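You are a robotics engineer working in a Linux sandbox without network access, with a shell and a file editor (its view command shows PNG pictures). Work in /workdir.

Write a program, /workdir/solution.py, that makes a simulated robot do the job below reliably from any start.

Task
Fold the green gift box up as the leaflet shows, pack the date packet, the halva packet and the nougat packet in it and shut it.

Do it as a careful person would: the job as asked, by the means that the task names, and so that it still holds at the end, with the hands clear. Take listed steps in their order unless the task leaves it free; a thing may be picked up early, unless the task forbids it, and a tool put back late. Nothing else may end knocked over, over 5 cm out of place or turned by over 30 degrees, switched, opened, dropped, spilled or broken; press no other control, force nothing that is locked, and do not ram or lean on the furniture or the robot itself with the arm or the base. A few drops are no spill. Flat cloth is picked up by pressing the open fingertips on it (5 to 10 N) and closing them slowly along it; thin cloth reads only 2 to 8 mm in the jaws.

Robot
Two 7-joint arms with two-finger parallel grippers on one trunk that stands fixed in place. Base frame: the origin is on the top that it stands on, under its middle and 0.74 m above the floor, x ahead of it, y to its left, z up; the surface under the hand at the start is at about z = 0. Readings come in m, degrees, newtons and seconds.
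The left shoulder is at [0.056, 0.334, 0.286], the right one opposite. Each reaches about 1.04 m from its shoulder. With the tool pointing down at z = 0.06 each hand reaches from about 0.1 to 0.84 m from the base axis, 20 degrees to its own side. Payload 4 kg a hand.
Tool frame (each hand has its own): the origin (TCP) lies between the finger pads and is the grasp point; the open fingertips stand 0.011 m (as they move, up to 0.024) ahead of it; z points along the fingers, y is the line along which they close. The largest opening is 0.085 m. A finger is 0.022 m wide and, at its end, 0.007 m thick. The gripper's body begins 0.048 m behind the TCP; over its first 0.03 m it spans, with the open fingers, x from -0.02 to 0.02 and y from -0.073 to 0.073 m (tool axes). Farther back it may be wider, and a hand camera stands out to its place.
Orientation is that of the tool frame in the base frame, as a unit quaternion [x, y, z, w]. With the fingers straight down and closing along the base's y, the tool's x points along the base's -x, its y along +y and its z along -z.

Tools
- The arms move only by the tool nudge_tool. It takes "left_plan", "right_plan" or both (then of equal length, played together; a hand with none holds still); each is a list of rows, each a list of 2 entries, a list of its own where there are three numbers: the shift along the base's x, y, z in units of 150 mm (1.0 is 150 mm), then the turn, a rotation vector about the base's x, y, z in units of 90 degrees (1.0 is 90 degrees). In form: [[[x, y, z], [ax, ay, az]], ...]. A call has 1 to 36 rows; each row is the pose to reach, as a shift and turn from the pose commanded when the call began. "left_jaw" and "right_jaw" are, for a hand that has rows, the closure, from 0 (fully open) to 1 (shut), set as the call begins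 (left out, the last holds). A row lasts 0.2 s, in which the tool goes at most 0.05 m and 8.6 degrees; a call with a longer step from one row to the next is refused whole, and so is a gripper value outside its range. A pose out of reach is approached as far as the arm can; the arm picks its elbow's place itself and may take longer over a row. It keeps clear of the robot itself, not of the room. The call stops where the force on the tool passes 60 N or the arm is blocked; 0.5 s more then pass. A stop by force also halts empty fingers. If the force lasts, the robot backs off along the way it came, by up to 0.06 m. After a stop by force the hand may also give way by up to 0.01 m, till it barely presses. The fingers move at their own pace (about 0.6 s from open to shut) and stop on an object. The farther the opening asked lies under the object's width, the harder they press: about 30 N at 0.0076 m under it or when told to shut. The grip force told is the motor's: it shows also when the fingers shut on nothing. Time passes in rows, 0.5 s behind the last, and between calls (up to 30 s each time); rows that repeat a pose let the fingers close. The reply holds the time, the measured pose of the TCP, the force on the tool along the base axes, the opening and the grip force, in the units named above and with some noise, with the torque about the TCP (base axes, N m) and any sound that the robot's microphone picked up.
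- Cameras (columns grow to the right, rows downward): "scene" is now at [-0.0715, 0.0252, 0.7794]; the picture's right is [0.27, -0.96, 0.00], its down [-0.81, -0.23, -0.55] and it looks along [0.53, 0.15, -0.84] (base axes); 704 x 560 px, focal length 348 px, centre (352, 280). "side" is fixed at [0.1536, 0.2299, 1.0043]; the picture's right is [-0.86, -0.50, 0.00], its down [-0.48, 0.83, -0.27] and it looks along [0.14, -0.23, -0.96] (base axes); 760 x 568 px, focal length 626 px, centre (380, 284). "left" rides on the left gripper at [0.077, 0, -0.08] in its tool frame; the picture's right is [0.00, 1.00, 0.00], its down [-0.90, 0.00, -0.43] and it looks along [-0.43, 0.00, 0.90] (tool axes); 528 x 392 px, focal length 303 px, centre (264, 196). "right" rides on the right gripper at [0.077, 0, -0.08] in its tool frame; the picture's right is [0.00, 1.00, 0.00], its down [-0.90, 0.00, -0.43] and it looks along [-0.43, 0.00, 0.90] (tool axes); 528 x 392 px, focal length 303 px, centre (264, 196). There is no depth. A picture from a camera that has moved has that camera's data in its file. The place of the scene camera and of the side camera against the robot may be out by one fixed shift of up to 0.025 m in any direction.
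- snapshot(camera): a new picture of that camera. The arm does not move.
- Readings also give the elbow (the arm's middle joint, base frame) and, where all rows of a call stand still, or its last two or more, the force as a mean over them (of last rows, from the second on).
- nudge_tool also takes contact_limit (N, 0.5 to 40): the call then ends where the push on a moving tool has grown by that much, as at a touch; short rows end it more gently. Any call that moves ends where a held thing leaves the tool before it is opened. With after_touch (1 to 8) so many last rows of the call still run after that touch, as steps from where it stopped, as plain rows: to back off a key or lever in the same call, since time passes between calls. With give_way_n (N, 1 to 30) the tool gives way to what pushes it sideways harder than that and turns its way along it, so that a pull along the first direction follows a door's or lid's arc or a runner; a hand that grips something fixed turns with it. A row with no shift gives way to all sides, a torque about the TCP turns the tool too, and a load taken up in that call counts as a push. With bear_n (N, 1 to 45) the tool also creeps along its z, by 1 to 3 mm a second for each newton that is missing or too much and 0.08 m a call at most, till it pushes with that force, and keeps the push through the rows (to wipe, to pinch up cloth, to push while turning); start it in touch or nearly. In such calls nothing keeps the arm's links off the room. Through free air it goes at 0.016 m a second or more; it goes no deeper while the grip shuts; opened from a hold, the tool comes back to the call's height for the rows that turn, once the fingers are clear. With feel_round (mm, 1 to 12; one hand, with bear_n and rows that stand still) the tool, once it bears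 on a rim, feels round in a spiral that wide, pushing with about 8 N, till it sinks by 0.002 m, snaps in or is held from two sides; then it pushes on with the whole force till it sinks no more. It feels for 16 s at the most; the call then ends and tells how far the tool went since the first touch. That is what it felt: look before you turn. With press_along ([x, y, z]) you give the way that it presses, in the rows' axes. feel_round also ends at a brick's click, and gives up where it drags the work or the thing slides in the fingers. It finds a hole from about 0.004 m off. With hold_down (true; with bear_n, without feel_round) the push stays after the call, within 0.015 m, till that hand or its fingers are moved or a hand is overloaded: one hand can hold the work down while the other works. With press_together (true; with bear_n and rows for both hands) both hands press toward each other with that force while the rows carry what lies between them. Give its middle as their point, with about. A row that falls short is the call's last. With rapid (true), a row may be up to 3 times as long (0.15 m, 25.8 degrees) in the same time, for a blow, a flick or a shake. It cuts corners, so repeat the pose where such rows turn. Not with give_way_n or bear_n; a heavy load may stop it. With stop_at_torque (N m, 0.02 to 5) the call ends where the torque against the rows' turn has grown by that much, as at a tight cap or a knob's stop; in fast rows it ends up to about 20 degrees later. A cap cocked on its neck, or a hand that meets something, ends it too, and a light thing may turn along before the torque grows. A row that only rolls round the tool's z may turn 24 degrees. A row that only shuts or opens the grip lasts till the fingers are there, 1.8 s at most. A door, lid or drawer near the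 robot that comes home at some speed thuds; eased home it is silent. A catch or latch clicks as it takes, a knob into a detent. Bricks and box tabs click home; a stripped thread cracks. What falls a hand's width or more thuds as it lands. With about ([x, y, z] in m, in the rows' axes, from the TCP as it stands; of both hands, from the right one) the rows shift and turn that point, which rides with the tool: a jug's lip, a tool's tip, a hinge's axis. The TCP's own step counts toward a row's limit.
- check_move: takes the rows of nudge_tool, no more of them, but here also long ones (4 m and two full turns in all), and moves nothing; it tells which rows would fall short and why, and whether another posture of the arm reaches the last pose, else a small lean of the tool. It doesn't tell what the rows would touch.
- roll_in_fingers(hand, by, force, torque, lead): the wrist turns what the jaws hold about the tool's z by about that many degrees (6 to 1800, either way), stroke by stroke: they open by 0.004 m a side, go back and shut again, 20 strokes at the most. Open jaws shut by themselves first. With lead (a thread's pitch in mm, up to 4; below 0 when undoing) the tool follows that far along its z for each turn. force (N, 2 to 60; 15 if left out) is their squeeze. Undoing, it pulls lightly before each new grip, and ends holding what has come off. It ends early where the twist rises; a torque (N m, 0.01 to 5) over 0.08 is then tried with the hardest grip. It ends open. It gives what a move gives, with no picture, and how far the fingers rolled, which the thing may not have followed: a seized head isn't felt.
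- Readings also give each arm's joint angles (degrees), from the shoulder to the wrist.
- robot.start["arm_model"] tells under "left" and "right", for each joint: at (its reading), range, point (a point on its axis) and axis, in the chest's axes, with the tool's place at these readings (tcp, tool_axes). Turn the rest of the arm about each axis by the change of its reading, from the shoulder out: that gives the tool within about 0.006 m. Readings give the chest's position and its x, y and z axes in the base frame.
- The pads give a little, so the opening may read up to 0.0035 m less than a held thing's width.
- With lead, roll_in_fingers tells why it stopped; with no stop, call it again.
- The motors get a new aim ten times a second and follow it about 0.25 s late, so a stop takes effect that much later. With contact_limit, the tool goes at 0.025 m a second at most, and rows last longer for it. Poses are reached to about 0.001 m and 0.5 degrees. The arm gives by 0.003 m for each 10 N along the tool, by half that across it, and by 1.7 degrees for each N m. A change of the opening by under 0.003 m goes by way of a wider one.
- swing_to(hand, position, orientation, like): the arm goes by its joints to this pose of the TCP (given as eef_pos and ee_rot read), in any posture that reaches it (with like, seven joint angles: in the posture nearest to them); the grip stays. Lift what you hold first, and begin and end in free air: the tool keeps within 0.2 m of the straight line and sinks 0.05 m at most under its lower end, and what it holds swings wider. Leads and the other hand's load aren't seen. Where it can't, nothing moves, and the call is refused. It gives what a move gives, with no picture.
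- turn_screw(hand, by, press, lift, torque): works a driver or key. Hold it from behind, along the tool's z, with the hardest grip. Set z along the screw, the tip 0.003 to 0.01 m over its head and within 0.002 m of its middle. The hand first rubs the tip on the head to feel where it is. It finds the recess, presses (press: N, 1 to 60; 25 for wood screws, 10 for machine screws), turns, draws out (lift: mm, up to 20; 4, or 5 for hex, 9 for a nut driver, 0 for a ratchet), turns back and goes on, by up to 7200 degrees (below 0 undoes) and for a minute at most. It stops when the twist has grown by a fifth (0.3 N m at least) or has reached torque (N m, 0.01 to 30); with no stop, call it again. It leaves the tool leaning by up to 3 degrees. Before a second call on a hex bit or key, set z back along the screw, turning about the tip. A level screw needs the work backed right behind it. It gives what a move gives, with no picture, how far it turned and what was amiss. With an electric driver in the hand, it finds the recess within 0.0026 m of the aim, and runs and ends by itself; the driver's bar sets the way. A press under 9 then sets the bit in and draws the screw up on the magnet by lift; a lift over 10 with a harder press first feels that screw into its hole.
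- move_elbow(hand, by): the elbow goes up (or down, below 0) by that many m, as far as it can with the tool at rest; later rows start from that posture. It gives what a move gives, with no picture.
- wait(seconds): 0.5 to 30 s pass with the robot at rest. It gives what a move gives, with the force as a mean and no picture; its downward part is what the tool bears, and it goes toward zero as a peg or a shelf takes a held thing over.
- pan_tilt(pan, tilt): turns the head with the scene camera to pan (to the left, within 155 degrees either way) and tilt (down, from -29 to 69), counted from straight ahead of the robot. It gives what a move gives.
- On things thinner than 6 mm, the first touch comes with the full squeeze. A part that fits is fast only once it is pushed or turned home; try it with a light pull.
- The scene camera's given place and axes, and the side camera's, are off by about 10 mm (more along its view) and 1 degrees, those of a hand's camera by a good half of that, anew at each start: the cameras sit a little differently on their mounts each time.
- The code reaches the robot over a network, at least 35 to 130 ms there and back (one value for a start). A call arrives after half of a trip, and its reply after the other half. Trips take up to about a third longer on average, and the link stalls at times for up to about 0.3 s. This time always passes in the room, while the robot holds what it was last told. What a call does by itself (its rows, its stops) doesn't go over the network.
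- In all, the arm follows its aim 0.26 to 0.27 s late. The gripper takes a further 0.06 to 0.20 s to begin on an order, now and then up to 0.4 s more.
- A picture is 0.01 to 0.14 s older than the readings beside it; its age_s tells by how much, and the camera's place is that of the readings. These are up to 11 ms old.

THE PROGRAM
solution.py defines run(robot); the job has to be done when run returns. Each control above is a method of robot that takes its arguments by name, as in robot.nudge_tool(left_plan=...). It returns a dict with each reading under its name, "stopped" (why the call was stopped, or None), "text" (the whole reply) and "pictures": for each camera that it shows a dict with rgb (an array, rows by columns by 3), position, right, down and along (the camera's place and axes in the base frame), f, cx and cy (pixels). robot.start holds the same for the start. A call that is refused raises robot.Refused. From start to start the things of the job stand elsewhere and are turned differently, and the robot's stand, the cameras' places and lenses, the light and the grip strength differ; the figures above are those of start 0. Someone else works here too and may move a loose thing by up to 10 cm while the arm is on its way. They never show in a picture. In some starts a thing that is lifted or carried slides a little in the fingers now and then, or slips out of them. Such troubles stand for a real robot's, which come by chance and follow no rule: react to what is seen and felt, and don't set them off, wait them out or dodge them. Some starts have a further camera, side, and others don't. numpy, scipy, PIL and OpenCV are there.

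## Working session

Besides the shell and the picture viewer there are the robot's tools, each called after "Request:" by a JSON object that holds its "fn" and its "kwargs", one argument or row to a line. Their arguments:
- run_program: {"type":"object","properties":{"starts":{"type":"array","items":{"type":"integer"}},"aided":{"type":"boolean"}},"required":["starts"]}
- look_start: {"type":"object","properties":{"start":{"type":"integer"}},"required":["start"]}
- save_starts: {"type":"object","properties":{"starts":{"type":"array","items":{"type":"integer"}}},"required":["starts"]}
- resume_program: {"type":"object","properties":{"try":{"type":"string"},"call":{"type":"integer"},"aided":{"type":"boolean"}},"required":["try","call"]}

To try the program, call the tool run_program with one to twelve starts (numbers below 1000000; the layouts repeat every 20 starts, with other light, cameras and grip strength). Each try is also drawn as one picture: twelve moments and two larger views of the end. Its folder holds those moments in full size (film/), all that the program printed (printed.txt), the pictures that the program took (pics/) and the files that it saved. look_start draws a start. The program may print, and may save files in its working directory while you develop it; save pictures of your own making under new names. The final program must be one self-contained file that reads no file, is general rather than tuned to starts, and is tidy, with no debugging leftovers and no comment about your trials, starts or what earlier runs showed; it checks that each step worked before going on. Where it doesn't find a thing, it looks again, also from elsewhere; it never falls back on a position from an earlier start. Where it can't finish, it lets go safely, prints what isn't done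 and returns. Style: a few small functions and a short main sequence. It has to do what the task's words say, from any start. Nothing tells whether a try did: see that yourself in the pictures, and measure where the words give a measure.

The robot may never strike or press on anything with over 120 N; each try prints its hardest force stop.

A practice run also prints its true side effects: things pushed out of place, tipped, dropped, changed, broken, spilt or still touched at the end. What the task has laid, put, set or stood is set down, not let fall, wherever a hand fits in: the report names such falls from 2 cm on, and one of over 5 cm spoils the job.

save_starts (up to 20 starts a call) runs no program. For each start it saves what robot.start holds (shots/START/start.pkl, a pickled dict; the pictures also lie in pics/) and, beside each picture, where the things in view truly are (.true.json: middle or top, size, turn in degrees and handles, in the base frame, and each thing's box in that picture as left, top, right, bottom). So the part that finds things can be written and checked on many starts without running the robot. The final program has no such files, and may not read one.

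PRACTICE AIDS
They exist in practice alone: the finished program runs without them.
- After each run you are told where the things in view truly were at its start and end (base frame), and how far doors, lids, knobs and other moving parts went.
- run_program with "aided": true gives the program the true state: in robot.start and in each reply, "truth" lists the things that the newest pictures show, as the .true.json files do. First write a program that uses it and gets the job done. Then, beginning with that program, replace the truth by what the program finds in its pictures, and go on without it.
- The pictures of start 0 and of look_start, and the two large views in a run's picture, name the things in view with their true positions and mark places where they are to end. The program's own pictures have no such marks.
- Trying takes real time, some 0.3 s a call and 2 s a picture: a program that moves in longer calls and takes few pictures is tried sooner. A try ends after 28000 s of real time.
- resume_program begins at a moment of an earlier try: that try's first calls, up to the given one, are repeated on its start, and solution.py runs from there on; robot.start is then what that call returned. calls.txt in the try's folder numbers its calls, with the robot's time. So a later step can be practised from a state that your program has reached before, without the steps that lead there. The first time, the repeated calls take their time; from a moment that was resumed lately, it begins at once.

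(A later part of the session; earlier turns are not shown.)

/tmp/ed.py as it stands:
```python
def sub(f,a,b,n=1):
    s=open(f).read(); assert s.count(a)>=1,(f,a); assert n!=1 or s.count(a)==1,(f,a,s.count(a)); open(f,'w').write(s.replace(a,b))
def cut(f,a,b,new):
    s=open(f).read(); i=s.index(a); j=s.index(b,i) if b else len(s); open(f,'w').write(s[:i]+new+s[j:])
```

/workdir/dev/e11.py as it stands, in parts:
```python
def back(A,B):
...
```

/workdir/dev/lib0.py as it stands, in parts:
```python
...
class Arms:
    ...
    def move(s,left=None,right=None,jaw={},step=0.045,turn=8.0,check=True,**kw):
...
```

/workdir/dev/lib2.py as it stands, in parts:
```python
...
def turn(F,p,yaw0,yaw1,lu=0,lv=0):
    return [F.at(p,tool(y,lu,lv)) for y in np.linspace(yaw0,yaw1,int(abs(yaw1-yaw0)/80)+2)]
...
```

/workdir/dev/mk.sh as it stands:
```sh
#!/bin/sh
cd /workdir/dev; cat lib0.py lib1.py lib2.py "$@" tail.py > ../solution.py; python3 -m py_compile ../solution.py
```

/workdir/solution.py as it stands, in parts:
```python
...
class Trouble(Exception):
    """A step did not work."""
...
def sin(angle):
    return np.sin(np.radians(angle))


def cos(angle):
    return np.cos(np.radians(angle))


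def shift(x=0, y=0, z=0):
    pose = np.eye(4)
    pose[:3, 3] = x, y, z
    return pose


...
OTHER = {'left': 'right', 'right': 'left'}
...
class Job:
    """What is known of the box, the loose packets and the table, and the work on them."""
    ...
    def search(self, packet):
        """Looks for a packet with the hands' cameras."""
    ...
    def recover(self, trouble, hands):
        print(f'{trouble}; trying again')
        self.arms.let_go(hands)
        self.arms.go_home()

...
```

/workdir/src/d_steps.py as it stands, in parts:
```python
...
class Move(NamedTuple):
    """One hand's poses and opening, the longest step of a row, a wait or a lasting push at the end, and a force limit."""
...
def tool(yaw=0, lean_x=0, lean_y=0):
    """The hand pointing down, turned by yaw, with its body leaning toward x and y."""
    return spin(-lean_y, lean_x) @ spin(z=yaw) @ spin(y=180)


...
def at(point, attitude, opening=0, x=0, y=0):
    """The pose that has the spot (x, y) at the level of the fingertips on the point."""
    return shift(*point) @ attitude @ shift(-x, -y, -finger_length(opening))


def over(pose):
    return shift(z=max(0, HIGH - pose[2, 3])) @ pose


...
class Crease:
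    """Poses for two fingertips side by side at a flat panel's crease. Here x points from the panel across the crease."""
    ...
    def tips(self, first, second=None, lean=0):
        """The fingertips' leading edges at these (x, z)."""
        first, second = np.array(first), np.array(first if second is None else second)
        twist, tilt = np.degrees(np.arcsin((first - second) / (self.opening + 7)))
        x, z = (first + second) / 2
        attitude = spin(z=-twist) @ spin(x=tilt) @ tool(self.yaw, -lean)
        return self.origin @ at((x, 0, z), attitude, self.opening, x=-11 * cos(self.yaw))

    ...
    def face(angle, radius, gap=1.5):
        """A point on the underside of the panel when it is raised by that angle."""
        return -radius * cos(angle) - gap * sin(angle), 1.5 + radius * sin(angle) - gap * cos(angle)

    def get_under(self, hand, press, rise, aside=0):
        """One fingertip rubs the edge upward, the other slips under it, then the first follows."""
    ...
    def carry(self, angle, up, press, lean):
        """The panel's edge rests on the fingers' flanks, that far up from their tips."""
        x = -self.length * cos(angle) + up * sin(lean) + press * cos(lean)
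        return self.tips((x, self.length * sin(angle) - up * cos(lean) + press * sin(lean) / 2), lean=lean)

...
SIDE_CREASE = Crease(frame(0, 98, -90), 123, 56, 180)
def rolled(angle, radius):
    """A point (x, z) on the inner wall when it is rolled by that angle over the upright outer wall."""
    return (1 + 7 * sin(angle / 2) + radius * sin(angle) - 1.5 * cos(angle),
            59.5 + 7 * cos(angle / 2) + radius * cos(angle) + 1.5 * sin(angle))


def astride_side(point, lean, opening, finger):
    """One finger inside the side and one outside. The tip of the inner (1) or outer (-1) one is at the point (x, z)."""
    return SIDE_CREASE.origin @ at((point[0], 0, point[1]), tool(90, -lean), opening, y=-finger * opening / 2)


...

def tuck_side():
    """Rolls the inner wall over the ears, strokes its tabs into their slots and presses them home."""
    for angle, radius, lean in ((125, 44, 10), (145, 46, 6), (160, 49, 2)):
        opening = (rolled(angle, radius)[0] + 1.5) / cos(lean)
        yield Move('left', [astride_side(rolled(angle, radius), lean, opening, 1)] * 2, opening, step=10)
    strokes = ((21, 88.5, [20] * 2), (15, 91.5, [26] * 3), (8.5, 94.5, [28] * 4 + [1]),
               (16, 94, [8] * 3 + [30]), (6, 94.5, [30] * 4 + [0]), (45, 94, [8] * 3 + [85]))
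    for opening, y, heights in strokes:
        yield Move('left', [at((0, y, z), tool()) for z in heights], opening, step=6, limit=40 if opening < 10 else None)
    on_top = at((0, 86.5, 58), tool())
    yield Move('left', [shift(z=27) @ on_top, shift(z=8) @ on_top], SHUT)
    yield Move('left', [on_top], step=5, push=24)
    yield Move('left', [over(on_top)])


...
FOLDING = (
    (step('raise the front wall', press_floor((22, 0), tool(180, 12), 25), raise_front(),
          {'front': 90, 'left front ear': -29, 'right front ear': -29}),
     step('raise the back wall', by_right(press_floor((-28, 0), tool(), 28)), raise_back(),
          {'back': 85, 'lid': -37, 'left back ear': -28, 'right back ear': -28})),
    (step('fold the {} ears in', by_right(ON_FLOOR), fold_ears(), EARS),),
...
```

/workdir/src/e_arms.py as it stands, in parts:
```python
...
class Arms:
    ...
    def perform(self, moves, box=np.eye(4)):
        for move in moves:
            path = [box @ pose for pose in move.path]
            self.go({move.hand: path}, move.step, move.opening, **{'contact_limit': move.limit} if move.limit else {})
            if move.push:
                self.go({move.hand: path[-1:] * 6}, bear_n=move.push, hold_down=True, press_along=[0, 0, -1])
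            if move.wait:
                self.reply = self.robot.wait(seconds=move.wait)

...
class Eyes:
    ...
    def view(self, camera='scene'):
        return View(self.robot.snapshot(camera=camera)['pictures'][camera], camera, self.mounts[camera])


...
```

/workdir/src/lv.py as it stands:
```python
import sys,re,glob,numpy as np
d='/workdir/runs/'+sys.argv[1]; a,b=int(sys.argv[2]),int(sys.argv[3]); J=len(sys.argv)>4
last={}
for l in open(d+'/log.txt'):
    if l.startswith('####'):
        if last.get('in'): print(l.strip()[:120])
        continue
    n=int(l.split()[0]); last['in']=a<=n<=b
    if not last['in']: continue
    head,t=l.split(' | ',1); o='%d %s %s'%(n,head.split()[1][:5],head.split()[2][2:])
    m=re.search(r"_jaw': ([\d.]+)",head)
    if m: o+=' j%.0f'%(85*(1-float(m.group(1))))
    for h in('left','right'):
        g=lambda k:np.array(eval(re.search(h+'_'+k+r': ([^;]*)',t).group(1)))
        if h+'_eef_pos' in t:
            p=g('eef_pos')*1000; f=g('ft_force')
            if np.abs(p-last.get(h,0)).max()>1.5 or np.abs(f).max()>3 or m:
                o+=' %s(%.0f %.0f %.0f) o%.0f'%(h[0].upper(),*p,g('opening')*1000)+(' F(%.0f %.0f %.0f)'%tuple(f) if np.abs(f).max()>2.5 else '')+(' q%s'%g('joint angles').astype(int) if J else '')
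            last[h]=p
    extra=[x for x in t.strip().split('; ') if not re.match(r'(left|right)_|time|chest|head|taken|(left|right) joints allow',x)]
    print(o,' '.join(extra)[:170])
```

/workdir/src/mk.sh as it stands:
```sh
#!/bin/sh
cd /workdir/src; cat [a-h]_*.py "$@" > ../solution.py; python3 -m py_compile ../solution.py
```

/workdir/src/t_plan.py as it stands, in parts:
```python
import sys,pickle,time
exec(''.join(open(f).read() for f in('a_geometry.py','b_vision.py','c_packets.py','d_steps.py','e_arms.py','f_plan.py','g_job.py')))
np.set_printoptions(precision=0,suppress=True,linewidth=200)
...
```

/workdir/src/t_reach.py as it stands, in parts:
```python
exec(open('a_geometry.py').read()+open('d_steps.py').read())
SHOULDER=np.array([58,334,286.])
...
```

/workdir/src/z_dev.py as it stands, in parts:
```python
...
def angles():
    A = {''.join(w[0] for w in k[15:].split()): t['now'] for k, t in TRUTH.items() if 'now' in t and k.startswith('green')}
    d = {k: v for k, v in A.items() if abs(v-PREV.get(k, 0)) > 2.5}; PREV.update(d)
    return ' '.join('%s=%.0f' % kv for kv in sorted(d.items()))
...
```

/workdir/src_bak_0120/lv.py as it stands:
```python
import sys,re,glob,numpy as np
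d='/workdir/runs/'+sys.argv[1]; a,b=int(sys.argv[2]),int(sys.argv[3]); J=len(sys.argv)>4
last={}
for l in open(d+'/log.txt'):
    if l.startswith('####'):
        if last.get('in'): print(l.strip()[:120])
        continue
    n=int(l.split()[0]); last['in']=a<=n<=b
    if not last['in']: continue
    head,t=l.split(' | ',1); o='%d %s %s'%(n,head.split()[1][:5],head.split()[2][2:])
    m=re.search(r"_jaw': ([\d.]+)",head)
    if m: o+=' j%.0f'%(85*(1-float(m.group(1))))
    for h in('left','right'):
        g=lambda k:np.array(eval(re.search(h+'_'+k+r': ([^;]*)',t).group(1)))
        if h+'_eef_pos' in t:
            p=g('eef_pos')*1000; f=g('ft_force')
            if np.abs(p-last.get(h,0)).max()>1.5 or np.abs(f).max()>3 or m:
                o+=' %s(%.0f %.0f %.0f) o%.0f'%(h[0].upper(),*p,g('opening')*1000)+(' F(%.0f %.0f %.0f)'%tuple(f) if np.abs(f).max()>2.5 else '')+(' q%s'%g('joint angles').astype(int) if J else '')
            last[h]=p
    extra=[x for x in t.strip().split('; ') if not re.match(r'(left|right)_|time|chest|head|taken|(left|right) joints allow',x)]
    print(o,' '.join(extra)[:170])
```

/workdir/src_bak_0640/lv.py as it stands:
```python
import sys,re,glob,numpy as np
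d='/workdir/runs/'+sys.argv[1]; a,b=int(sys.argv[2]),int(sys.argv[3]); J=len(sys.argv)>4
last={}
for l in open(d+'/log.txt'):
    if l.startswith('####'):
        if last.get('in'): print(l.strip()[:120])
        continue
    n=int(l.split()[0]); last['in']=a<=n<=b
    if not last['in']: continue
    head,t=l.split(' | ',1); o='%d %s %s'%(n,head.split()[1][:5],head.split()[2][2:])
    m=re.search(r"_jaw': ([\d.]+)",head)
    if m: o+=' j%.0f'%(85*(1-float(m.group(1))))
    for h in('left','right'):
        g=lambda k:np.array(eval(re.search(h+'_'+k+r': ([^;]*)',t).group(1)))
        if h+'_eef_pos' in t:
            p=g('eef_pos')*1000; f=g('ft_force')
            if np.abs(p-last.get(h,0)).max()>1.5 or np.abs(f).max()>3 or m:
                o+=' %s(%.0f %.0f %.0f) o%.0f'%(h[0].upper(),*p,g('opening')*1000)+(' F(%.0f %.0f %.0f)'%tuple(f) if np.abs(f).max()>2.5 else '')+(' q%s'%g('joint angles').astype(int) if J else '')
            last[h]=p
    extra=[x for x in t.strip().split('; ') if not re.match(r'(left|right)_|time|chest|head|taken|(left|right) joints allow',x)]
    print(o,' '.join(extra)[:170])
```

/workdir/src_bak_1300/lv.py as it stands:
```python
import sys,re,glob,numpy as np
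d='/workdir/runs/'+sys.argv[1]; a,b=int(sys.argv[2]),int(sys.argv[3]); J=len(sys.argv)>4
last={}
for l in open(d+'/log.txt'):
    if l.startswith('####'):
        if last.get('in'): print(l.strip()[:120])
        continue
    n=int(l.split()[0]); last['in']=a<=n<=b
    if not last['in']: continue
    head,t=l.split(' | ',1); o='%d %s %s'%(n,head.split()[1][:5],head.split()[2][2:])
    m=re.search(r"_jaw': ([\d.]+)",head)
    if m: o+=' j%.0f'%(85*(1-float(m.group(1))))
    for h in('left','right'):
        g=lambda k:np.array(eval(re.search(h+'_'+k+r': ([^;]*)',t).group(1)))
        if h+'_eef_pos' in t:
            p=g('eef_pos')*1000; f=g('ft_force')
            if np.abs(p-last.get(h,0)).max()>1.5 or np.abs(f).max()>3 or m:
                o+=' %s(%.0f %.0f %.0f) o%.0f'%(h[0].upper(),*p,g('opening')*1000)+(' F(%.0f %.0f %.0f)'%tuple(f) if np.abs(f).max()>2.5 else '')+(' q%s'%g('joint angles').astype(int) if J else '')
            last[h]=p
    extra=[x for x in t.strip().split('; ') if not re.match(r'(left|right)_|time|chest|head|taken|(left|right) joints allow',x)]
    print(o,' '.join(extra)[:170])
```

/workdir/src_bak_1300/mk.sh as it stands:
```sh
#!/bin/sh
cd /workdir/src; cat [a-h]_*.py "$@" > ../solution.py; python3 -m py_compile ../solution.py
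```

Request:
{"fn": "run_program", "kwargs": {
  "starts": [100,101,108],
  "aided": true
}}

```text
start 100: the program ran to its end; ended at 1155 s after 515 calls; force stops 0; side effects: none; picture: runs/080_start100/film.png
truly, at the start (base frame, m): green gift box middle [0.296, 0.107, 0.002], turned -93.0 degrees; date packet middle [0.484, 0.315, 0.011], turned 0.0 degrees; green gift box inside top [0.3, 0.107, 0.003], turned -93.0 degrees; halva packet middle [0.55, -0.092, 0.01], turned -25.0 degrees; nougat packet middle [0.166, -0.127, 0.01], turned -169.0 degrees; green gift box right lid wing middle [0.466, -0.01, 0.002], turned to 0.0 degrees (shut 90.0, open 0.0); brass thumb nut middle [0.495, -0.205, 0.007], turned 0.0 degrees; green gift box right back ear middle [0.376, -0.018, 0.002], turned to 0.0 degrees (shut 90.0, open 0.0); tea glass middle [0.42, -0.28, 0.038], turned 0.0 degrees; wooden handle bar middle [0.335, -0.2, 0.007], turned 0.0 degrees; tea glass middle [0.5, -0.285, 0.038], turned 0.0 degrees; green gift box left lid wing middle [0.477, 0.206, 0.002], turned to 0.0 degrees (shut 90.0, open 0.0); green gift box right inner wall middle [0.286, -0.084, 0.002], turned to 0.0 degrees (shut 90.0, open 0.0); green gift box right wall top middle [0.287, -0.053, 0.002], turned to 0.0 degrees (shut 90.0, open 0.0); green gift box left back ear middle [0.388, 0.223, 0.002], turned to 0.0 degrees (shut 90.0, open 0.0); green gift box right outer wall middle [0.289, -0.02, 0.002], turned to -0.0 degrees (shut 90.0, open 0.0)
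truly, at the end (base frame, m): green gift box middle [0.345, 0.086, 0.002], turned -101.0 degrees; date packet middle [0.363, 0.14, 0.014], turned -10.0 degrees; green gift box inside top [0.349, 0.085, 0.003], turned -101.0 degrees; halva packet middle [0.343, 0.032, 0.013], turned -12.0 degrees; nougat packet middle [0.353, 0.083, 0.013], turned 168.0 degrees; tea glass middle [0.42, -0.28, 0.038], turned 0.0 degrees; wooden handle bar middle [0.335, -0.2, 0.007], turned 0.0 degrees; tea glass middle [0.422, -0.36, 0.038], turned 0.0 degrees; tea glass middle [0.5, -0.285, 0.038], turned 0.0 degrees; wooden tea carrier middle [0.29, -0.405, 0.065], turned -90.0 degrees; brass thumb nut middle [0.495, -0.205, 0.007], turned 0.0 degrees; tea glass middle [0.502, -0.365, 0.038], turned 0.0 degrees; tea glass middle [0.42, -0.44, 0.038], turned 0.0 degrees; green gift box right wall top middle [0.326, -0.008, 0.06], turned to 87.7 degrees (shut 90.0, open 0.0); green gift box right back ear middle [0.361, -0.014, 0.031], turned to 89.5 degrees (shut 90.0, open 0.0); green gift box right outer wall middle [0.326, -0.011, 0.031], turned to 89.5 degrees (shut 90.0, open 0.0)
truly, parts that move: green gift box right lid wing turns from 90 (shut) to 0 (open) degrees: 0 at the start, -0.9 to 158.1 on the way, 93.7 at the end; green gift box right back ear turns from 90 (shut) to 0 (open) degrees: 0 at the start, -52.8 to 158.4 on the way, 89.5 at the end; green gift box left lid wing turns from 90 (shut) to 0 (open) degrees: 0 at the start, -0.6 to 155.3 on the way, 91.8 at the end; green gift box right inner wall turns from 90 (shut) to 0 (open) degrees: 0 at the start, 0 to 124.9 on the way, 91.6 at the end; green gift box right wall top turns from 90 (shut) to 0 (open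) degrees: 0 at the start, 0 to 94.4 on the way, 87.7 at the end; green gift box left back ear turns from 90 (shut) to 0 (open) degrees: 0 at the start, -52.8 to 157.1 on the way, 89.5 at the end; green gift box right outer wall turns from 90 (shut) to 0 (open) degrees: -0 at the start, -0 to 90.5 on the way, 89.5 at the end; green gift box left inner wall turns from 90 (shut) to 0 (open) degrees: 0 at the start, 0 to 95.3 on the way, 88.5 at the end
  66 cut raise the back wall at 6
cut; trying again
   bw=35
  179 cut fold the right side at 8
cut; trying again
   riw=30 row=49 rwt=49
312 t769 left side: (349 83 -9) e(-2.3 -2.0 1.2) liw=86 low=90 lwt=93 (0 7 13) c4 
384 t926 flap: (347 87 -12) e(-2.4 -2.0 0.6) tf=54 (2 5 5) c4 
469 t1060 pack nougat: (347 88 -12) e(-2.8 -2.1 0.7)  () c4 d(7 56 1) h(8 -53 -1) n(8 -0 179)
  470 cut shut the lid at 2.3
cut; trying again
   l=30 tf=65
515 t1155 shut: (343 87 -12) e(2.3 -0.7 0.6) l=97 tf=82 (50 48 41 17 12 6 36 64 3 6 11 31 37 40 33 41) c4 
The box is folded, packed and shut.

start 101: the program ran to its end; ended at 752 s after 288 calls; force stops 0; side effects: tc glass0 tipped; tc glass3 tipped; tc glass1 was pushed out of place; tc glass3 was pushed out of place; tc glass4 was pushed out of place; tc glass2 was pushed out of place; picture: runs/080_start101/film.png
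truly, at the start (base frame, m): green gift box middle [0.323, 0.088, 0.002], turned -105.0 degrees; date packet middle [0.493, 0.333, 0.011], turned -161.0 degrees; green gift box inside top [0.327, 0.087, 0.003], turned -105.0 degrees; halva packet middle [0.557, -0.116, 0.01], turned 10.0 degrees; nougat packet middle [0.146, -0.096, 0.01], turned 105.0 degrees; green gift box left inner wall middle [0.373, 0.273, 0.002], turned to 0.0 degrees (shut 90.0, open 0.0); green gift box left wall top middle [0.365, 0.243, 0.002], turned to 0.0 degrees (shut 90.0, open 0.0); green gift box left back ear middle [0.438, 0.183, 0.002], turned to 0.0 degrees (shut 90.0, open 0.0); green gift box left outer wall middle [0.356, 0.211, 0.002], turned to -0.0 degrees (shut 90.0, open 0.0); green gift box left lid wing middle [0.521, 0.147, 0.002], turned to 0.0 degrees (shut 90.0, open 0.0); green gift box left front ear middle [0.271, 0.227, 0.002], turned to -0.0 degrees (shut 90.0, open 0.0); green gift box right lid wing middle [0.465, -0.062, 0.002], turned to 0.0 degrees (shut 90.0, open 0.0); green gift box back wall middle [0.408, 0.065, 0.002], turned to -0.0 degrees (shut 90.0, open 0.0); green gift box right back ear middle [0.376, -0.051, 0.002], turned to 0.0 degrees (shut 90.0, open 0.0); green gift box lid middle [0.492, 0.043, 0.002], turned to -0.0 degrees (shut 90.0, open 0.0); brass thumb nut middle [0.495, -0.205, 0.007], turned 0.0 degrees
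truly, at the end (base frame, m): green gift box middle [0.404, -0.217, 0.027], turned 136.0 degrees; date packet middle [0.493, 0.333, 0.011], turned -161.0 degrees; green gift box inside top [0.402, -0.22, 0.029], turned 136.0 degrees; halva packet middle [0.588, -0.207, 0.01], turned 68.0 degrees; nougat packet middle [0.146, -0.096, 0.01], turned 105.0 degrees; green gift box right lid wing middle [0.267, -0.244, 0.148], turned to 0.0 degrees (shut 90.0, open 0.0); green gift box tuck flap middle [0.309, -0.371, 0.171], turned to 0.5 degrees (shut 90.0, open 0.0); green gift box lid middle [0.343, -0.316, 0.119], turned to -38.1 degrees (shut 90.0, open 0.0); green gift box right inner wall middle [0.315, -0.131, 0.122], turned to 84.2 degrees (shut 90.0, open 0.0); green gift box right back ear middle [0.314, -0.184, 0.084], turned to 79.5 degrees (shut 90.0, open 0.0); green gift box back wall middle [0.365, -0.269, 0.055], turned to 78.7 degrees (shut 90.0, open 0.0); green gift box right wall top middle [0.305, -0.121, 0.097], turned to -2.6 degrees (shut 90.0, open 0.0); green gift box right outer wall middle [0.321, -0.137, 0.074], turned to 30.2 degrees (shut 90.0, open 0.0); green gift box right front ear middle [0.365, -0.13, 0.082], turned to 78.8 degrees (shut 90.0, open 0.0); green gift box left lid wing middle [0.418, -0.389, 0.092], turned to 1.2 degrees (shut 90.0, open 0.0); green gift box front wall middle [0.452, -0.178, 0.055], turned to 85.5 degrees (shut 90.0, open 0.0)
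truly, parts that move: green gift box left inner wall turns from 90 (shut) to 0 (open) degrees: 0 at the start, 0 to 6.3 on the way, 6.3 at the end; green gift box left wall top turns from 90 (shut) to 0 (open) degrees: 0 at the start, -0.1 to 20.6 on the way, 20.6 at the end; green gift box left back ear turns from 90 (shut) to 0 (open) degrees: 0 at the start, -43 to 157.7 on the way, 84.6 at the end; green gift box left outer wall turns from 90 (shut) to 0 (open) degrees: -0 at the start, -0 to 39.4 on the way, 39.4 at the end; green gift box left lid wing turns from 90 (shut) to 0 (open) degrees: 0 at the start, 0 to 1.3 on the way, 1.2 at the end; green gift box left front ear turns from 90 (shut) to 0 (open) degrees: -0 at the start, -56.5 to 156.7 on the way, 87.7 at the end; green gift box right lid wing turns from 90 (shut) to 0 (open) degrees: 0 at the start, 0 to 0.1 on the way, 0 at the end; green gift box back wall turns from 90 (shut) to 0 (open) degrees: -0 at the start, -0 to 150.5 on the way, 78.7 at the end
  86 cut raise the back wall at 6
cut; trying again
   bw=36
  199 cut fold the right side at 5
cut; trying again
   riw=7 row=48 rwt=40
Stopped: the card does not stay folded. Not done: fold the right side, fold the left side, fold the left wing, fold the right wing, fold the flap, pack the date packet, pack the halva packet, pack the nougat packet, shut the lid.

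start 108: the program ran to its end; ended at 740 s after 288 calls; force stops 1, the hardest at 60 N; side effects: tc glass0 tipped; tc glass1 tipped; tc glass0 was pushed out of place; tc glass1 was pushed out of place; tc glass4 was pushed out of place; tc glass3 was pushed out of place; picture: runs/080_start108/film.png
truly, at the start (base frame, m): green gift box middle [0.302, 0.12, 0.002], turned -107.0 degrees; date packet middle [0.56, 0.331, 0.011], turned 52.0 degrees; green gift box inside top [0.306, 0.119, 0.003], turned -107.0 degrees; halva packet middle [0.492, -0.132, 0.01], turned -163.0 degrees; nougat packet middle [0.304, -0.137, 0.01], turned 34.0 degrees; green gift box left back ear middle [0.42, 0.21, 0.002], turned to 0.0 degrees (shut 90.0, open 0.0); green gift box left lid wing middle [0.502, 0.172, 0.002], turned to 0.0 degrees (shut 90.0, open 0.0); green gift box left inner wall middle [0.358, 0.303, 0.002], turned to 0.0 degrees (shut 90.0, open 0.0); green gift box left wall top middle [0.349, 0.273, 0.002], turned to 0.0 degrees (shut 90.0, open 0.0); green gift box left outer wall middle [0.339, 0.242, 0.002], turned to -0.0 degrees (shut 90.0, open 0.0); green gift box back wall middle [0.386, 0.094, 0.002], turned to -0.0 degrees (shut 90.0, open 0.0); green gift box lid middle [0.469, 0.068, 0.002], turned to -0.0 degrees (shut 90.0, open 0.0); box leaflet middle [0.717, 0.12, 0.143], turned -90.0 degrees; green gift box left front ear middle [0.255, 0.261, 0.002], turned to -0.0 degrees (shut 90.0, open 0.0); green gift box tuck flap middle [0.548, 0.044, 0.002], turned to -0.0 degrees (shut 90.0, open 0.0); green gift box right lid wing middle [0.438, -0.035, 0.002], turned to 0.0 degrees (shut 90.0, open 0.0)
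truly, at the end (base frame, m): green gift box middle [0.367, -0.246, 0.034], turned 141.0 degrees; date packet middle [0.56, 0.331, 0.011], turned 52.0 degrees; green gift box inside top [0.365, -0.249, 0.036], turned 141.0 degrees; halva packet middle [0.492, -0.132, 0.01], turned -163.0 degrees; nougat packet middle [0.304, -0.136, 0.01], turned 35.0 degrees; green gift box lid middle [0.297, -0.324, 0.139], turned to -39.4 degrees (shut 90.0, open 0.0); green gift box tuck flap middle [0.258, -0.367, 0.198], turned to 0.6 degrees (shut 90.0, open 0.0); green gift box right lid wing middle [0.212, -0.257, 0.134], turned to -0.0 degrees (shut 90.0, open 0.0); green gift box left lid wing middle [0.381, -0.392, 0.146], turned to -0.0 degrees (shut 90.0, open 0.0); green gift box back wall middle [0.327, -0.293, 0.07], turned to 77.5 degrees (shut 90.0, open 0.0); green gift box right back ear middle [0.264, -0.21, 0.065], turned to 76.3 degrees (shut 90.0, open 0.0); green gift box left back ear middle [0.418, -0.332, 0.077], turned to 89.0 degrees (shut 90.0, open 0.0); green gift box right inner wall middle [0.259, -0.152, 0.073], turned to 90.9 degrees (shut 90.0, open 0.0); green gift box front wall middle [0.41, -0.191, 0.053], turned to 74.6 degrees (shut 90.0, open 0.0); green gift box right front ear middle [0.316, -0.146, 0.056], turned to 75.8 degrees (shut 90.0, open 0.0); green gift box left front ear middle [0.469, -0.27, 0.068], turned to 86.0 degrees (shut 90.0, open 0.0)
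truly, parts that move: green gift box left back ear turns from 90 (shut) to 0 (open) degrees: 0 at the start, -54 to 158 on the way, 89 at the end; green gift box left lid wing turns from 90 (shut) to 0 (open) degrees: 0 at the start, 0 to 0 on the way, -0 at the end; green gift box left inner wall turns from 90 (shut) to 0 (open) degrees: 0 at the start, 0 to 9.8 on the way, 9.8 at the end; green gift box left wall top turns from 90 (shut) to 0 (open) degrees: 0 at the start, 0 to 17.1 on the way, 17.1 at the end; green gift box left outer wall turns from 90 (shut) to 0 (open) degrees: -0 at the start, -0 to 39.9 on the way, 39.9 at the end; green gift box back wall turns from 90 (shut) to 0 (open) degrees: -0 at the start, -0 to 153.4 on the way, 77.5 at the end; green gift box lid turns from 90 (shut) to 0 (open) degrees: -0 at the start, -73.4 to 12.4 on the way, -39.4 at the end; green gift box left front ear turns from 90 (shut) to 0 (open) degrees: -0 at the start, -59.2 to 153.4 on the way, 86 at the end
  57 cut raise the back wall at 3
cut; trying again
   bw=17
the box has moved; trying again
  194 cut fold the right side at 5
cut; trying again
   row=48 rwt=44
stopped in row 4 (left hand): the force on the tool passed its limit at 60 N (the readings are from after the stop); the commanded pose is now the measured one; trying again
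Stopped: the card does not stay folded. Not done: fold the right side, fold the left side, fold the left wing, fold the right wing, fold the flap, pack the date packet, pack the halva packet, pack the nougat packet, shut the lid.
```

```bash
cd /workdir/src; python3 lv.py 080_start101 215 290 | sed 's/ L([0-9 ]*) o[0-9]* F([-0-9 ]*)/ Lhold/; s/the force on the tool changed.*//; s/ the commanded pose.*//; s/nudge //' | cut -c1-140; ls ../runs/080_start101/pics | grep png | tail -12 | tr '\n' ' '
```

```text
215 swing 577.6 L(350 520 250) o45 R(330 -250 250) o85 
#### recovered
216 snaps None 
217 snaps None 
218 snaps None 
219 588.5 j4 L(356 158 53) o4 R(330 -250 250) o85 
220 589.3 L(356 159 29) o4 
221 591.1 Lhold 
222 snaps None 
223 596.5 j56 Lhold R(322 -56 120) o56 
224 600.6 j56 Lhold R(327 -2 74) o62 F(-8 -9 32) 
225 wait 609.2 Lhold R(328 -2 74) o60 F(-6 -7 30) 
226 610.5 Lhold R(333 -4 76) o59 stopped in row 4 (right hand): the held thing left the tool
227 614.3 Lhold R(320 -56 245) o56 
228 619.4 j85 Lhold R(328 -7 110) o85 
229 621.6 j85 Lhold R(335 38 71) o85 
230 622.6 j68 Lhold R(333 28 73) o69 
231 623.6 j54 Lhold R(332 20 70) o57 F(-1 -5 5) 
232 624.8 j46 Lhold R(332 16 65) o55 F(-2 -9 22) 
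233 626.0 j37 Lhold R(332 17 57) o58 F(-4 -5 25) 
234 627.6 j28 Lhold R(331 14 46) o64 F(-3 -5 16) 
235 629.3 j21 Lhold R(331 12 48) o60 F(-1 -3 10) 
236 630.7 j15 Lhold R(330 10 48) o60 
237 633.9 j8 Lhold R(330 8 29) o61 F(-2 -1 9) 
238 636.2 j16 Lhold R(330 7 52) o60 
239 643.6 j6 Lhold R(331 6 29) o60 F(-3 -4 11) 
240 647.8 j45 Lhold R(330 11 106) o58 F(3 8 -10) 
241 648.9 j4 Lhold R(332 12 89) o58 F(-0 0 -3) 
242 649.9 Lhold R(332 13 81) o58 F(-0 -1 -3) 
243 651.6 Lhold R(332 13 46) o58 
244 653.1 Lhold R(335 17 174) o4 F(-1 2 4) stopped in row 5 (right hand): the held thing left the tool
245 654.1 Lhold R(331 12 242) o3 
246 655.7 L(355 161 236) o4 
247 656.5 
248 660.3 L(348 520 242) o4 R(329 -252 246) o3 
249 swing 661.3 L(350 520 250) o4 
250 swing 662.9 R(330 -250 250) o3 
#### attempt
251 snaps None 
252 snaps None 
253 673.7 j4 L(360 157 56) o4 R(330 -250 250) o3 
254 674.5 L(359 156 30) o4 
255 676.3 Lhold 
256 snaps None 
257 681.6 j56 Lhold R(321 -57 120) o56 
258 685.6 j56 Lhold R(327 -5 73) o64 F(-8 -7 31) 
259 wait 694.2 Lhold R(328 -5 74) o63 F(-7 -8 32) 
260 695.7 Lhold R(336 -11 80) o56 stopped in row 5 (right hand): the held thing left the tool
261 699.5 Lhold R(319 -58 244) o56 
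262 704.6 j85 Lhold R(327 -8 110) o85 
263 706.8 j85 Lhold R(335 35 70) o85 F(0 -4 -1) 
264 707.8 j68 Lhold R(334 27 73) o69 F(-1 -4 1) 
265 709.4 j54 Lhold R(332 19 72) o60 F(-3 -6 10) 
266 710.6 j46 Lhold R(333 20 66) o57 F(-1 -5 21) 
267 712.4 j37 Lhold R(332 15 48) o52 F(-1 -6 6) 
268 713.9 j28 Lhold R(332 16 46) o52 F(-0 -2 15) 
269 714.9 j21 Lhold R(331 15 44) o52 
270 716.3 j15 Lhold R(330 14 48) o52 F(3 8 0) 
271 719.3 j8 Lhold R(330 10 35) o48 F(-5 2 21) 
272 721.5 j16 Lhold R(331 14 52) o48 F(2 14 -3) 
273 724.1 j6 Lhold R(330 9 35) o48 F(-1 1 20) 
274 728.7 j45 Lhold R(329 6 104) o53 F(0 4 -11) 
275 729.7 j4 Lhold R(329 5 91) o52 F(-4 -15 5) 
276 731.3 Lhold R(330 3 81) o51 F(-5 -15 2) 
277 733.1 Lhold R(329 -0 51) o51 F(-6 -21 2) 
278 735.3 Lhold R(336 30 246) o51 F(1 1 -6) 
279 736.9 L(356 158 239) o4 
280 737.7 
281 741.5 L(348 521 245) o4 R(332 -234 252) o51 
282 swing 742.5 L(350 520 250) o4 
283 swing 744.3 R(330 -250 251) o51 
#### attempt
284 snaps None 
285 746.7 j19 L(350 521 271) o19 R(330 -250 250) o51 
286 748.3 j49 L(349 520 249) o49 R(330 -250 250) o51 
287 750.1 j66 L(349 520 250) o49 R(331 -250 271) o67 
288 751.8 j85 L(349 520 250) o49 R(329 -249 250) o85 
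#### end
206_scene.png 210_scene.png 233_scene.png 234_scene.png 252_scene.png 253_scene.png 254_scene.png 258_scene.png 289_scene.png 290_scene.png 294_scene.png 323_scene.png 
```

```bash
cd /workdir/src; cat > /tmp/exc.py <<'E'
import sys,re,collections
M=collections.defaultdict(float)
for d in sys.argv[1:]:
    for l in open(d+'/log.txt'):
        if l.startswith('####'): continue
        for h,j in re.findall(r"'(left|right)_jaw': ([\d.]+)",l.split(' | ')[0]):
            a=round(85*(1-float(j))); o=1000*float(re.search(h+r'_opening: ([^;]*)',l).group(1)); M[a]=max(M[a],o-a)
print({a:round(v) for a,v in sorted(M.items()) if v>2.5})
E
python3 /tmp/exc.py ../runs/07[0149]_*[0-9] ../runs/080_start100
cat > /tmp/e4.py <<'E'
import sys; sys.path.insert(0,'/tmp')
from ed import *
cut('d_steps.py',"def astride_side(","def tuck_side",'''def on_side(point, turn=90):
    """One fingertip pushes the side at the point (x, z). The other has swung round behind it by that turn."""
    x = point[0] - 11 * cos(turn) - 3.5 * sin(turn)
    return SIDE_CREASE.origin @ at((x, 31.5 * cos(turn), point[1]), tool(180 - turn, -15), 56, y=-31.5)


def raise_side():
    """Stands the side up, turns the hand astride it and starts the inner wall's roll."""
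    yield from SIDE_CREASE.get_under('left', 5, 10)
    rising = ((8, 5, 4), (14, 5, 8), (22, 5, 12), (35, 4, 15), (50, 3, 15), (65, 2, 15))
    upright = Crease.face(80, 106)
    yield Move('left', [SIDE_CREASE.carry(angle, 10, press, lean) for angle, press, lean in rising] +
               [SIDE_CREASE.tips(upright, lean=15)], step=20)
    yield Move('left', [on_side(upright, turn) for turn in (30, 60, 90)])
    yield Move('left', [on_side(rolled(angle, 42)) for angle in (0, 25, 50, 75, 90, 105)], step=15)


def catch_side():
    """Stands up a side that has sprung back. One fingertip holds it while the other climbs over it and rolls the inner wall."""
    way = [SIDE_CREASE.tips(point) for point in ((-49, 30), (-25, 40), (-14, 46), (-2, 50))]
    way += [SIDE_CREASE.tips(point, (-2, 50)) for point in ((-2, 73), (15, 73), (35, 70))]
    start = shift(y=15) @ way[0]
    yield Move('left', [over(start), start], SIDE_CREASE.opening)
    yield Move('left', way + [on_side(rolled(angle, 42)) for angle in (90, 105)], step=15)


''')
sub('d_steps.py','''        opening = (rolled(angle, radius)[0] + 1.5) / cos(lean)
        yield Move('left', [astride_side(rolled(angle, radius), lean, opening, 1)] * 2, opening, step=10)
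''','''        x, z = rolled(angle, radius)
        opening = (x + 1.5) / cos(lean)
        yield Move('left', [SIDE_CREASE.origin @ at((x, 0, z), tool(90, -lean), opening, y=-opening / 2)] * 2, opening, step=10)
''')
sub('e_arms.py','''            if move.push:
''','''            if move.opening is not None and self.opening(move.hand) > move.opening + 20:
                raise Trouble('something is jammed between the fingers')
            if move.push:
''')
E
python3 /tmp/e4.py
cat > x7.py <<'E'


# abort test: cuts the first attempt of the sides short
import random
CUTS = {}
_attempt = Job.attempt
def attempt(job, hold, work):
    for s, choices in ((FOLDING[2][1], (5,)), (FOLDING[3][0], (4, 8, 10))):
        if len(work) == len(s.work) and np.allclose(work[0].path[0], s.work[0].path[0]) and s.name not in CUTS:
            n = CUTS[s.name] = random.choice(choices); print('  %d cut %s at %s' % (job.arms.robot.n, s.name, n))
            job.arms.perform(hold + work[:n], job.box); job.recover('cut', (work[0].hand, OTHER[work[0].hand]))
            job.eyes.view(); print('  ', angles()); return False
    return _attempt(job, hold, work)
Job.attempt = attempt
_tasks = tasks
def tasks(job): return list(_tasks(job))[:7]
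E
./mk.sh z_dev.py x7.py; grep -n astride_side ../solution.py
```

```text
{0: 4, 2: 8, 4: 32, 6: 5, 8: 9, 15: 5, 19: 3, 21: 4, 25: 9, 36: 10, 37: 11, 46: 11, 54: 7, 56: 8, 76: 9}
```

```bash
cd /workdir/src; python3 - <<'E'
import re,glob
for d in sorted(glob.glob('../runs/0[678]*/log.txt')):
    if '080_start10' in d and '100' not in d: continue
    L=open(d).read().split('\n'); out=[]
    for i,l in enumerate(L):
        if l.startswith('####'): continue
        for h,j in re.findall(r"'(left|right)_jaw': ([\d.]+)",l.split(' | ')[0]):
            a=round(85*(1-float(j))); o=1000*float(re.search(h+r'_opening: ([^;]*)',l).group(1))
            if o-a>12: out.append('%s a%d o%.0f g%s %s'%(l.split()[0],a,o,re.search(h+r'_gripper_force: ([^;]*)',l).group(1),next((x for x in L[i:] if x.startswith('####')),'')[10:32]))
    if out: print(d[8:-8],out[:3])
E
```

```text
060_start21 ['175 a28 o46 g23.5 ', '177 a21 o46 g23.9 ', '179 a15 o46 g23.8 ']
063_start42 ['445 a37 o57 g26.6 ', '447 a50 o70 g27.8 ', '448 a64 o77 g28.1 ']
063_start54 ['105 a4 o36 g0.3 320 raise the back wal', '487 a37 o58 g26.0 ', '489 a50 o69 g28.4 ']
063_start56 ['426 a37 o50 g40.7 ered', '430 a64 o86 g39.5 ered', '472 a37 o55 g38.6 ']
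065_start64 ['481 a37 o50 g20.8 ']
065_start69 ['216 a8 o22 g0.1 586 right side: (423 2']
065_start79 ['67 a4 o43 g0.0 26 raise the back wall']
069_start73 ['154 a4 o30 g0.0 331 raise the back wal']
071_start110 ['67 a4 o20 g3.5 ered']
073_start110 ['72 a4 o44 g0.0 ']
074_start102 ['86 a4 o35 g3.7 pt']
074_start103 ['115 a4 o36 g1.2 pt']
074_start105 ['118 a4 o17 g2.9 pt']
074_start134 ['104 a4 o30 g3.2 pt']
079_start106 ['98 a4 o27 g3.5 pt']
079_start111 ['87 a4 o19 g0.0 pt']
079_start112 ['108 a4 o30 g0.1 pt']
080_start100 ['74 a4 o22 g3.4 ered']
```

```bash
cd /workdir/src; cat > /tmp/e5.py <<'E'
import sys; sys.path.insert(0,'/tmp')
from ed import *
sub('e_arms.py',"            if move.opening is not None and self.opening(move.hand) > move.opening + 20:\n","            squeezing = self.reply[f'{move.hand}_gripper_force'] > 12\n            if squeezing and move.opening is not None and self.opening(move.hand) > move.opening + 20:\n")
E
python3 /tmp/e5.py; ./mk.sh z_dev.py x7.py
```

```text
(no output)
```

Request:
{"fn": "run_program", "kwargs": {
  "starts": [101,108,100],
  "aided": true
}}

```text
start 101: the program ran to its end; ended at 639 s after 255 calls; force stops 0; side effects: none; picture: runs/081_start101/film.png
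truly, at the start (base frame, m): green gift box middle [0.323, 0.088, 0.002], turned -105.0 degrees; date packet middle [0.493, 0.333, 0.011], turned -161.0 degrees; green gift box inside top [0.327, 0.087, 0.003], turned -105.0 degrees; halva packet middle [0.557, -0.116, 0.01], turned 10.0 degrees; nougat packet middle [0.146, -0.096, 0.01], turned 105.0 degrees; green gift box left inner wall middle [0.373, 0.273, 0.002], turned to 0.0 degrees (shut 90.0, open 0.0); green gift box left wall top middle [0.365, 0.243, 0.002], turned to 0.0 degrees (shut 90.0, open 0.0); green gift box left back ear middle [0.438, 0.183, 0.002], turned to 0.0 degrees (shut 90.0, open 0.0); green gift box left outer wall middle [0.356, 0.211, 0.002], turned to -0.0 degrees (shut 90.0, open 0.0); green gift box left lid wing middle [0.521, 0.147, 0.002], turned to 0.0 degrees (shut 90.0, open 0.0); green gift box left front ear middle [0.271, 0.227, 0.002], turned to -0.0 degrees (shut 90.0, open 0.0); green gift box right lid wing middle [0.465, -0.062, 0.002], turned to 0.0 degrees (shut 90.0, open 0.0); green gift box back wall middle [0.408, 0.065, 0.002], turned to -0.0 degrees (shut 90.0, open 0.0); green gift box right back ear middle [0.376, -0.051, 0.002], turned to 0.0 degrees (shut 90.0, open 0.0); green gift box lid middle [0.492, 0.043, 0.002], turned to -0.0 degrees (shut 90.0, open 0.0); brass thumb nut middle [0.495, -0.205, 0.007], turned 0.0 degrees
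truly, at the end (base frame, m): green gift box middle [0.349, 0.107, 0.002], turned -100.0 degrees; date packet middle [0.493, 0.333, 0.011], turned -161.0 degrees; green gift box inside top [0.353, 0.107, 0.003], turned -100.0 degrees; halva packet middle [0.557, -0.116, 0.01], turned 10.0 degrees; nougat packet middle [0.146, -0.096, 0.01], turned 105.0 degrees; tea glass middle [0.42, -0.28, 0.038], turned 0.0 degrees; wooden handle bar middle [0.335, -0.2, 0.007], turned 0.0 degrees; tea glass middle [0.422, -0.36, 0.038], turned 0.0 degrees; tea glass middle [0.5, -0.285, 0.038], turned 0.0 degrees; wooden tea carrier middle [0.29, -0.405, 0.065], turned -90.0 degrees; green gift box right lid wing middle [0.43, -0.017, 0.103], turned to 0.1 degrees (shut 90.0, open 0.0); brass thumb nut middle [0.495, -0.205, 0.007], turned 0.0 degrees; tea glass middle [0.502, -0.365, 0.038], turned 0.0 degrees; tea glass middle [0.42, -0.44, 0.038], turned 0.0 degrees; green gift box right wall top middle [0.332, 0.014, 0.06], turned to 90.0 degrees (shut 90.0, open 0.0); tea glass middle [0.5, -0.445, 0.038], turned 0.0 degrees
truly, parts that move: green gift box left inner wall turns from 90 (shut) to 0 (open) degrees: 0 at the start, 0 to 88.3 on the way, 45.1 at the end; green gift box left wall top turns from 90 (shut) to 0 (open) degrees: 0 at the start, 0 to 98.9 on the way, 55.1 at the end; green gift box left back ear turns from 90 (shut) to 0 (open) degrees: 0 at the start, -48.6 to 157.6 on the way, 89.4 at the end; green gift box left outer wall turns from 90 (shut) to 0 (open) degrees: -0 at the start, -0 to 90.4 on the way, 53.5 at the end; green gift box left lid wing turns from 90 (shut) to 0 (open) degrees: 0 at the start, 0 to 0 on the way, 0 at the end; green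 gift box left front ear turns from 90 (shut) to 0 (open) degrees: -0 at the start, -49.9 to 152.7 on the way, 86.7 at the end; green gift box right lid wing turns from 90 (shut) to 0 (open) degrees: 0 at the start, 0 to 0.2 on the way, 0.1 at the end; green gift box back wall turns from 90 (shut) to 0 (open) degrees: -0 at the start, -0 to 152 on the way, 86.2 at the end
  149 cut fold the right side at 5
cut; trying again
   row=48 rwt=43
  196 cut fold the left side at 10
cut; trying again
   liw=45 low=84 lwt=55
a hand cannot get where it should; trying again
a hand cannot get where it should; trying again
Stopped: the card does not stay folded. Not done: fold the left side.

start 108: the program ran to its end; ended at 650 s after 260 calls; force stops 0; side effects: none; picture: runs/081_start108/film.png
truly, at the start (base frame, m): green gift box middle [0.302, 0.12, 0.002], turned -107.0 degrees; date packet middle [0.56, 0.331, 0.011], turned 52.0 degrees; green gift box inside top [0.306, 0.119, 0.003], turned -107.0 degrees; halva packet middle [0.492, -0.132, 0.01], turned -163.0 degrees; nougat packet middle [0.304, -0.137, 0.01], turned 34.0 degrees; green gift box left back ear middle [0.42, 0.21, 0.002], turned to 0.0 degrees (shut 90.0, open 0.0); green gift box left lid wing middle [0.502, 0.172, 0.002], turned to 0.0 degrees (shut 90.0, open 0.0); green gift box left inner wall middle [0.358, 0.303, 0.002], turned to 0.0 degrees (shut 90.0, open 0.0); green gift box left wall top middle [0.349, 0.273, 0.002], turned to 0.0 degrees (shut 90.0, open 0.0); green gift box left outer wall middle [0.339, 0.242, 0.002], turned to -0.0 degrees (shut 90.0, open 0.0); green gift box back wall middle [0.386, 0.094, 0.002], turned to -0.0 degrees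 (shut 90.0, open 0.0); green gift box lid middle [0.469, 0.068, 0.002], turned to -0.0 degrees (shut 90.0, open 0.0); box leaflet middle [0.717, 0.12, 0.143], turned -90.0 degrees; green gift box left front ear middle [0.255, 0.261, 0.002], turned to -0.0 degrees (shut 90.0, open 0.0); green gift box tuck flap middle [0.548, 0.044, 0.002], turned to -0.0 degrees (shut 90.0, open 0.0); green gift box right lid wing middle [0.438, -0.035, 0.002], turned to 0.0 degrees (shut 90.0, open 0.0)
truly, at the end (base frame, m): green gift box middle [0.379, 0.096, 0.002], turned -91.0 degrees; date packet middle [0.56, 0.331, 0.011], turned 52.0 degrees; green gift box inside top [0.383, 0.096, 0.003], turned -91.0 degrees; halva packet middle [0.492, -0.132, 0.01], turned -163.0 degrees; nougat packet middle [0.304, -0.137, 0.01], turned 34.0 degrees; tea glass middle [0.42, -0.28, 0.038], turned 0.0 degrees; wooden handle bar middle [0.335, -0.2, 0.007], turned 0.0 degrees; tea glass middle [0.422, -0.36, 0.038], turned 0.0 degrees; tea glass middle [0.5, -0.285, 0.038], turned 0.0 degrees; wooden tea carrier middle [0.29, -0.405, 0.065], turned -90.0 degrees; brass thumb nut middle [0.495, -0.205, 0.007], turned 0.0 degrees; tea glass middle [0.502, -0.365, 0.038], turned 0.0 degrees; tea glass middle [0.42, -0.44, 0.038], turned 0.0 degrees; green gift box right lid wing middle [0.475, -0.015, 0.104], turned to 0.0 degrees (shut 90.0, open 0.0); green gift box right wall top middle [0.376, 0.001, 0.06], turned to 87.7 degrees (shut 90.0, open 0.0); green gift box right outer wall middle [0.376, -0.002, 0.031], turned to 89.5 degrees (shut 90.0, open 0.0)
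truly, parts that move: green gift box left back ear turns from 90 (shut) to 0 (open) degrees: 0 at the start, -48.2 to 159.2 on the way, 89.5 at the end; green gift box left lid wing turns from 90 (shut) to 0 (open) degrees: 0 at the start, 0 to 0 on the way, -0 at the end; green gift box left inner wall turns from 90 (shut) to 0 (open) degrees: 0 at the start, 0 to 108.8 on the way, 86.6 at the end; green gift box left wall top turns from 90 (shut) to 0 (open) degrees: 0 at the start, 0 to 98 on the way, 92.7 at the end; green gift box left outer wall turns from 90 (shut) to 0 (open) degrees: -0 at the start, -0 to 90.4 on the way, 89.5 at the end; green gift box back wall turns from 90 (shut) to 0 (open) degrees: -0 at the start, -0 to 151.9 on the way, 88.5 at the end; green gift box lid turns from 90 (shut) to 0 (open) degrees: -0 at the start, -73.3 to 12.4 on the way, -38.7 at the end; green gift box left front ear turns from 90 (shut) to 0 (open) degrees: -0 at the start, -56.3 to 154.8 on the way, 89.5 at the end
  151 cut fold the right side at 5
cut; trying again
   row=48 rwt=45
  209 cut fold the left side at 10
cut; trying again
   liw=40 low=83 lwt=54
260 t650 left side: (380 95 -3) e(-1.4 1.1 1.7) bw=88 liw=87 low=90 lwt=93 (7 2 11 2 9 15) c4 
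The box is folded, packed and shut.

start 100: the program ran to its end; ended at 659 s after 263 calls; force stops 0; side effects: none; picture: runs/081_start100/film.png
truly, at the start (base frame, m): green gift box middle [0.296, 0.107, 0.002], turned -93.0 degrees; date packet middle [0.484, 0.315, 0.011], turned 0.0 degrees; green gift box inside top [0.3, 0.107, 0.003], turned -93.0 degrees; halva packet middle [0.55, -0.092, 0.01], turned -25.0 degrees; nougat packet middle [0.166, -0.127, 0.01], turned -169.0 degrees; green gift box right lid wing middle [0.466, -0.01, 0.002], turned to 0.0 degrees (shut 90.0, open 0.0); brass thumb nut middle [0.495, -0.205, 0.007], turned 0.0 degrees; green gift box right back ear middle [0.376, -0.018, 0.002], turned to 0.0 degrees (shut 90.0, open 0.0); tea glass middle [0.42, -0.28, 0.038], turned 0.0 degrees; wooden handle bar middle [0.335, -0.2, 0.007], turned 0.0 degrees; tea glass middle [0.5, -0.285, 0.038], turned 0.0 degrees; green gift box left lid wing middle [0.477, 0.206, 0.002], turned to 0.0 degrees (shut 90.0, open 0.0); green gift box right inner wall middle [0.286, -0.084, 0.002], turned to 0.0 degrees (shut 90.0, open 0.0); green gift box right wall top middle [0.287, -0.053, 0.002], turned to 0.0 degrees (shut 90.0, open 0.0); green gift box left back ear middle [0.388, 0.223, 0.002], turned to 0.0 degrees (shut 90.0, open 0.0); green gift box right outer wall middle [0.289, -0.02, 0.002], turned to -0.0 degrees (shut 90.0, open 0.0)
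truly, at the end (base frame, m): green gift box middle [0.348, 0.081, 0.002], turned -100.0 degrees; date packet middle [0.484, 0.315, 0.011], turned 0.0 degrees; green gift box inside top [0.352, 0.08, 0.003], turned -100.0 degrees; halva packet middle [0.55, -0.092, 0.01], turned -25.0 degrees; nougat packet middle [0.166, -0.127, 0.01], turned -169.0 degrees; tea glass middle [0.42, -0.28, 0.038], turned 0.0 degrees; wooden handle bar middle [0.335, -0.2, 0.007], turned 0.0 degrees; tea glass middle [0.422, -0.36, 0.038], turned 0.0 degrees; green gift box right lid wing middle [0.432, -0.043, 0.102], turned to -0.0 degrees (shut 90.0, open 0.0); tea glass middle [0.5, -0.285, 0.038], turned 0.0 degrees; wooden tea carrier middle [0.29, -0.405, 0.065], turned -90.0 degrees; brass thumb nut middle [0.495, -0.205, 0.007], turned 0.0 degrees; tea glass middle [0.502, -0.365, 0.038], turned 0.0 degrees; tea glass middle [0.42, -0.44, 0.038], turned 0.0 degrees; green gift box right wall top middle [0.332, -0.013, 0.06], turned to 90.3 degrees (shut 90.0, open 0.0); green gift box right back ear middle [0.366, -0.019, 0.031], turned to 89.5 degrees (shut 90.0, open 0.0)
truly, parts that move: green gift box right lid wing turns from 90 (shut) to 0 (open) degrees: 0 at the start, 0 to 0 on the way, -0 at the end; green gift box right back ear turns from 90 (shut) to 0 (open) degrees: 0 at the start, -50.3 to 158.1 on the way, 89.5 at the end; green gift box left lid wing turns from 90 (shut) to 0 (open) degrees: 0 at the start, 0 to 0.1 on the way, 0 at the end; green gift box right inner wall turns from 90 (shut) to 0 (open) degrees: 0 at the start, 0 to 95.2 on the way, 89 at the end; green gift box right wall top turns from 90 (shut) to 0 (open) degrees: 0 at the start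, 0 to 98.1 on the way, 90.3 at the end; green gift box left back ear turns from 90 (shut) to 0 (open) degrees: 0 at the start, -50.3 to 158.2 on the way, 89.5 at the end; green gift box right outer wall turns from 90 (shut) to 0 (open) degrees: -0 at the start, -0 to 90.5 on the way, 89.5 at the end; green gift box left inner wall turns from 90 (shut) to 0 (open) degrees: 0 at the start, 0 to 98.3 on the way, 86 at the end
  157 cut fold the right side at 5
cut; trying again
   row=48 rwt=44
  213 cut fold the left side at 8
cut; trying again
   l=-39 liw=27 low=87 lwt=54
263 t659 left side: (351 83 -11) e(-3.0 -2.7 0.9) liw=86 low=90 lwt=93 (1 2 9 1 7 13) c4 
The box is folded, packed and shut.
```

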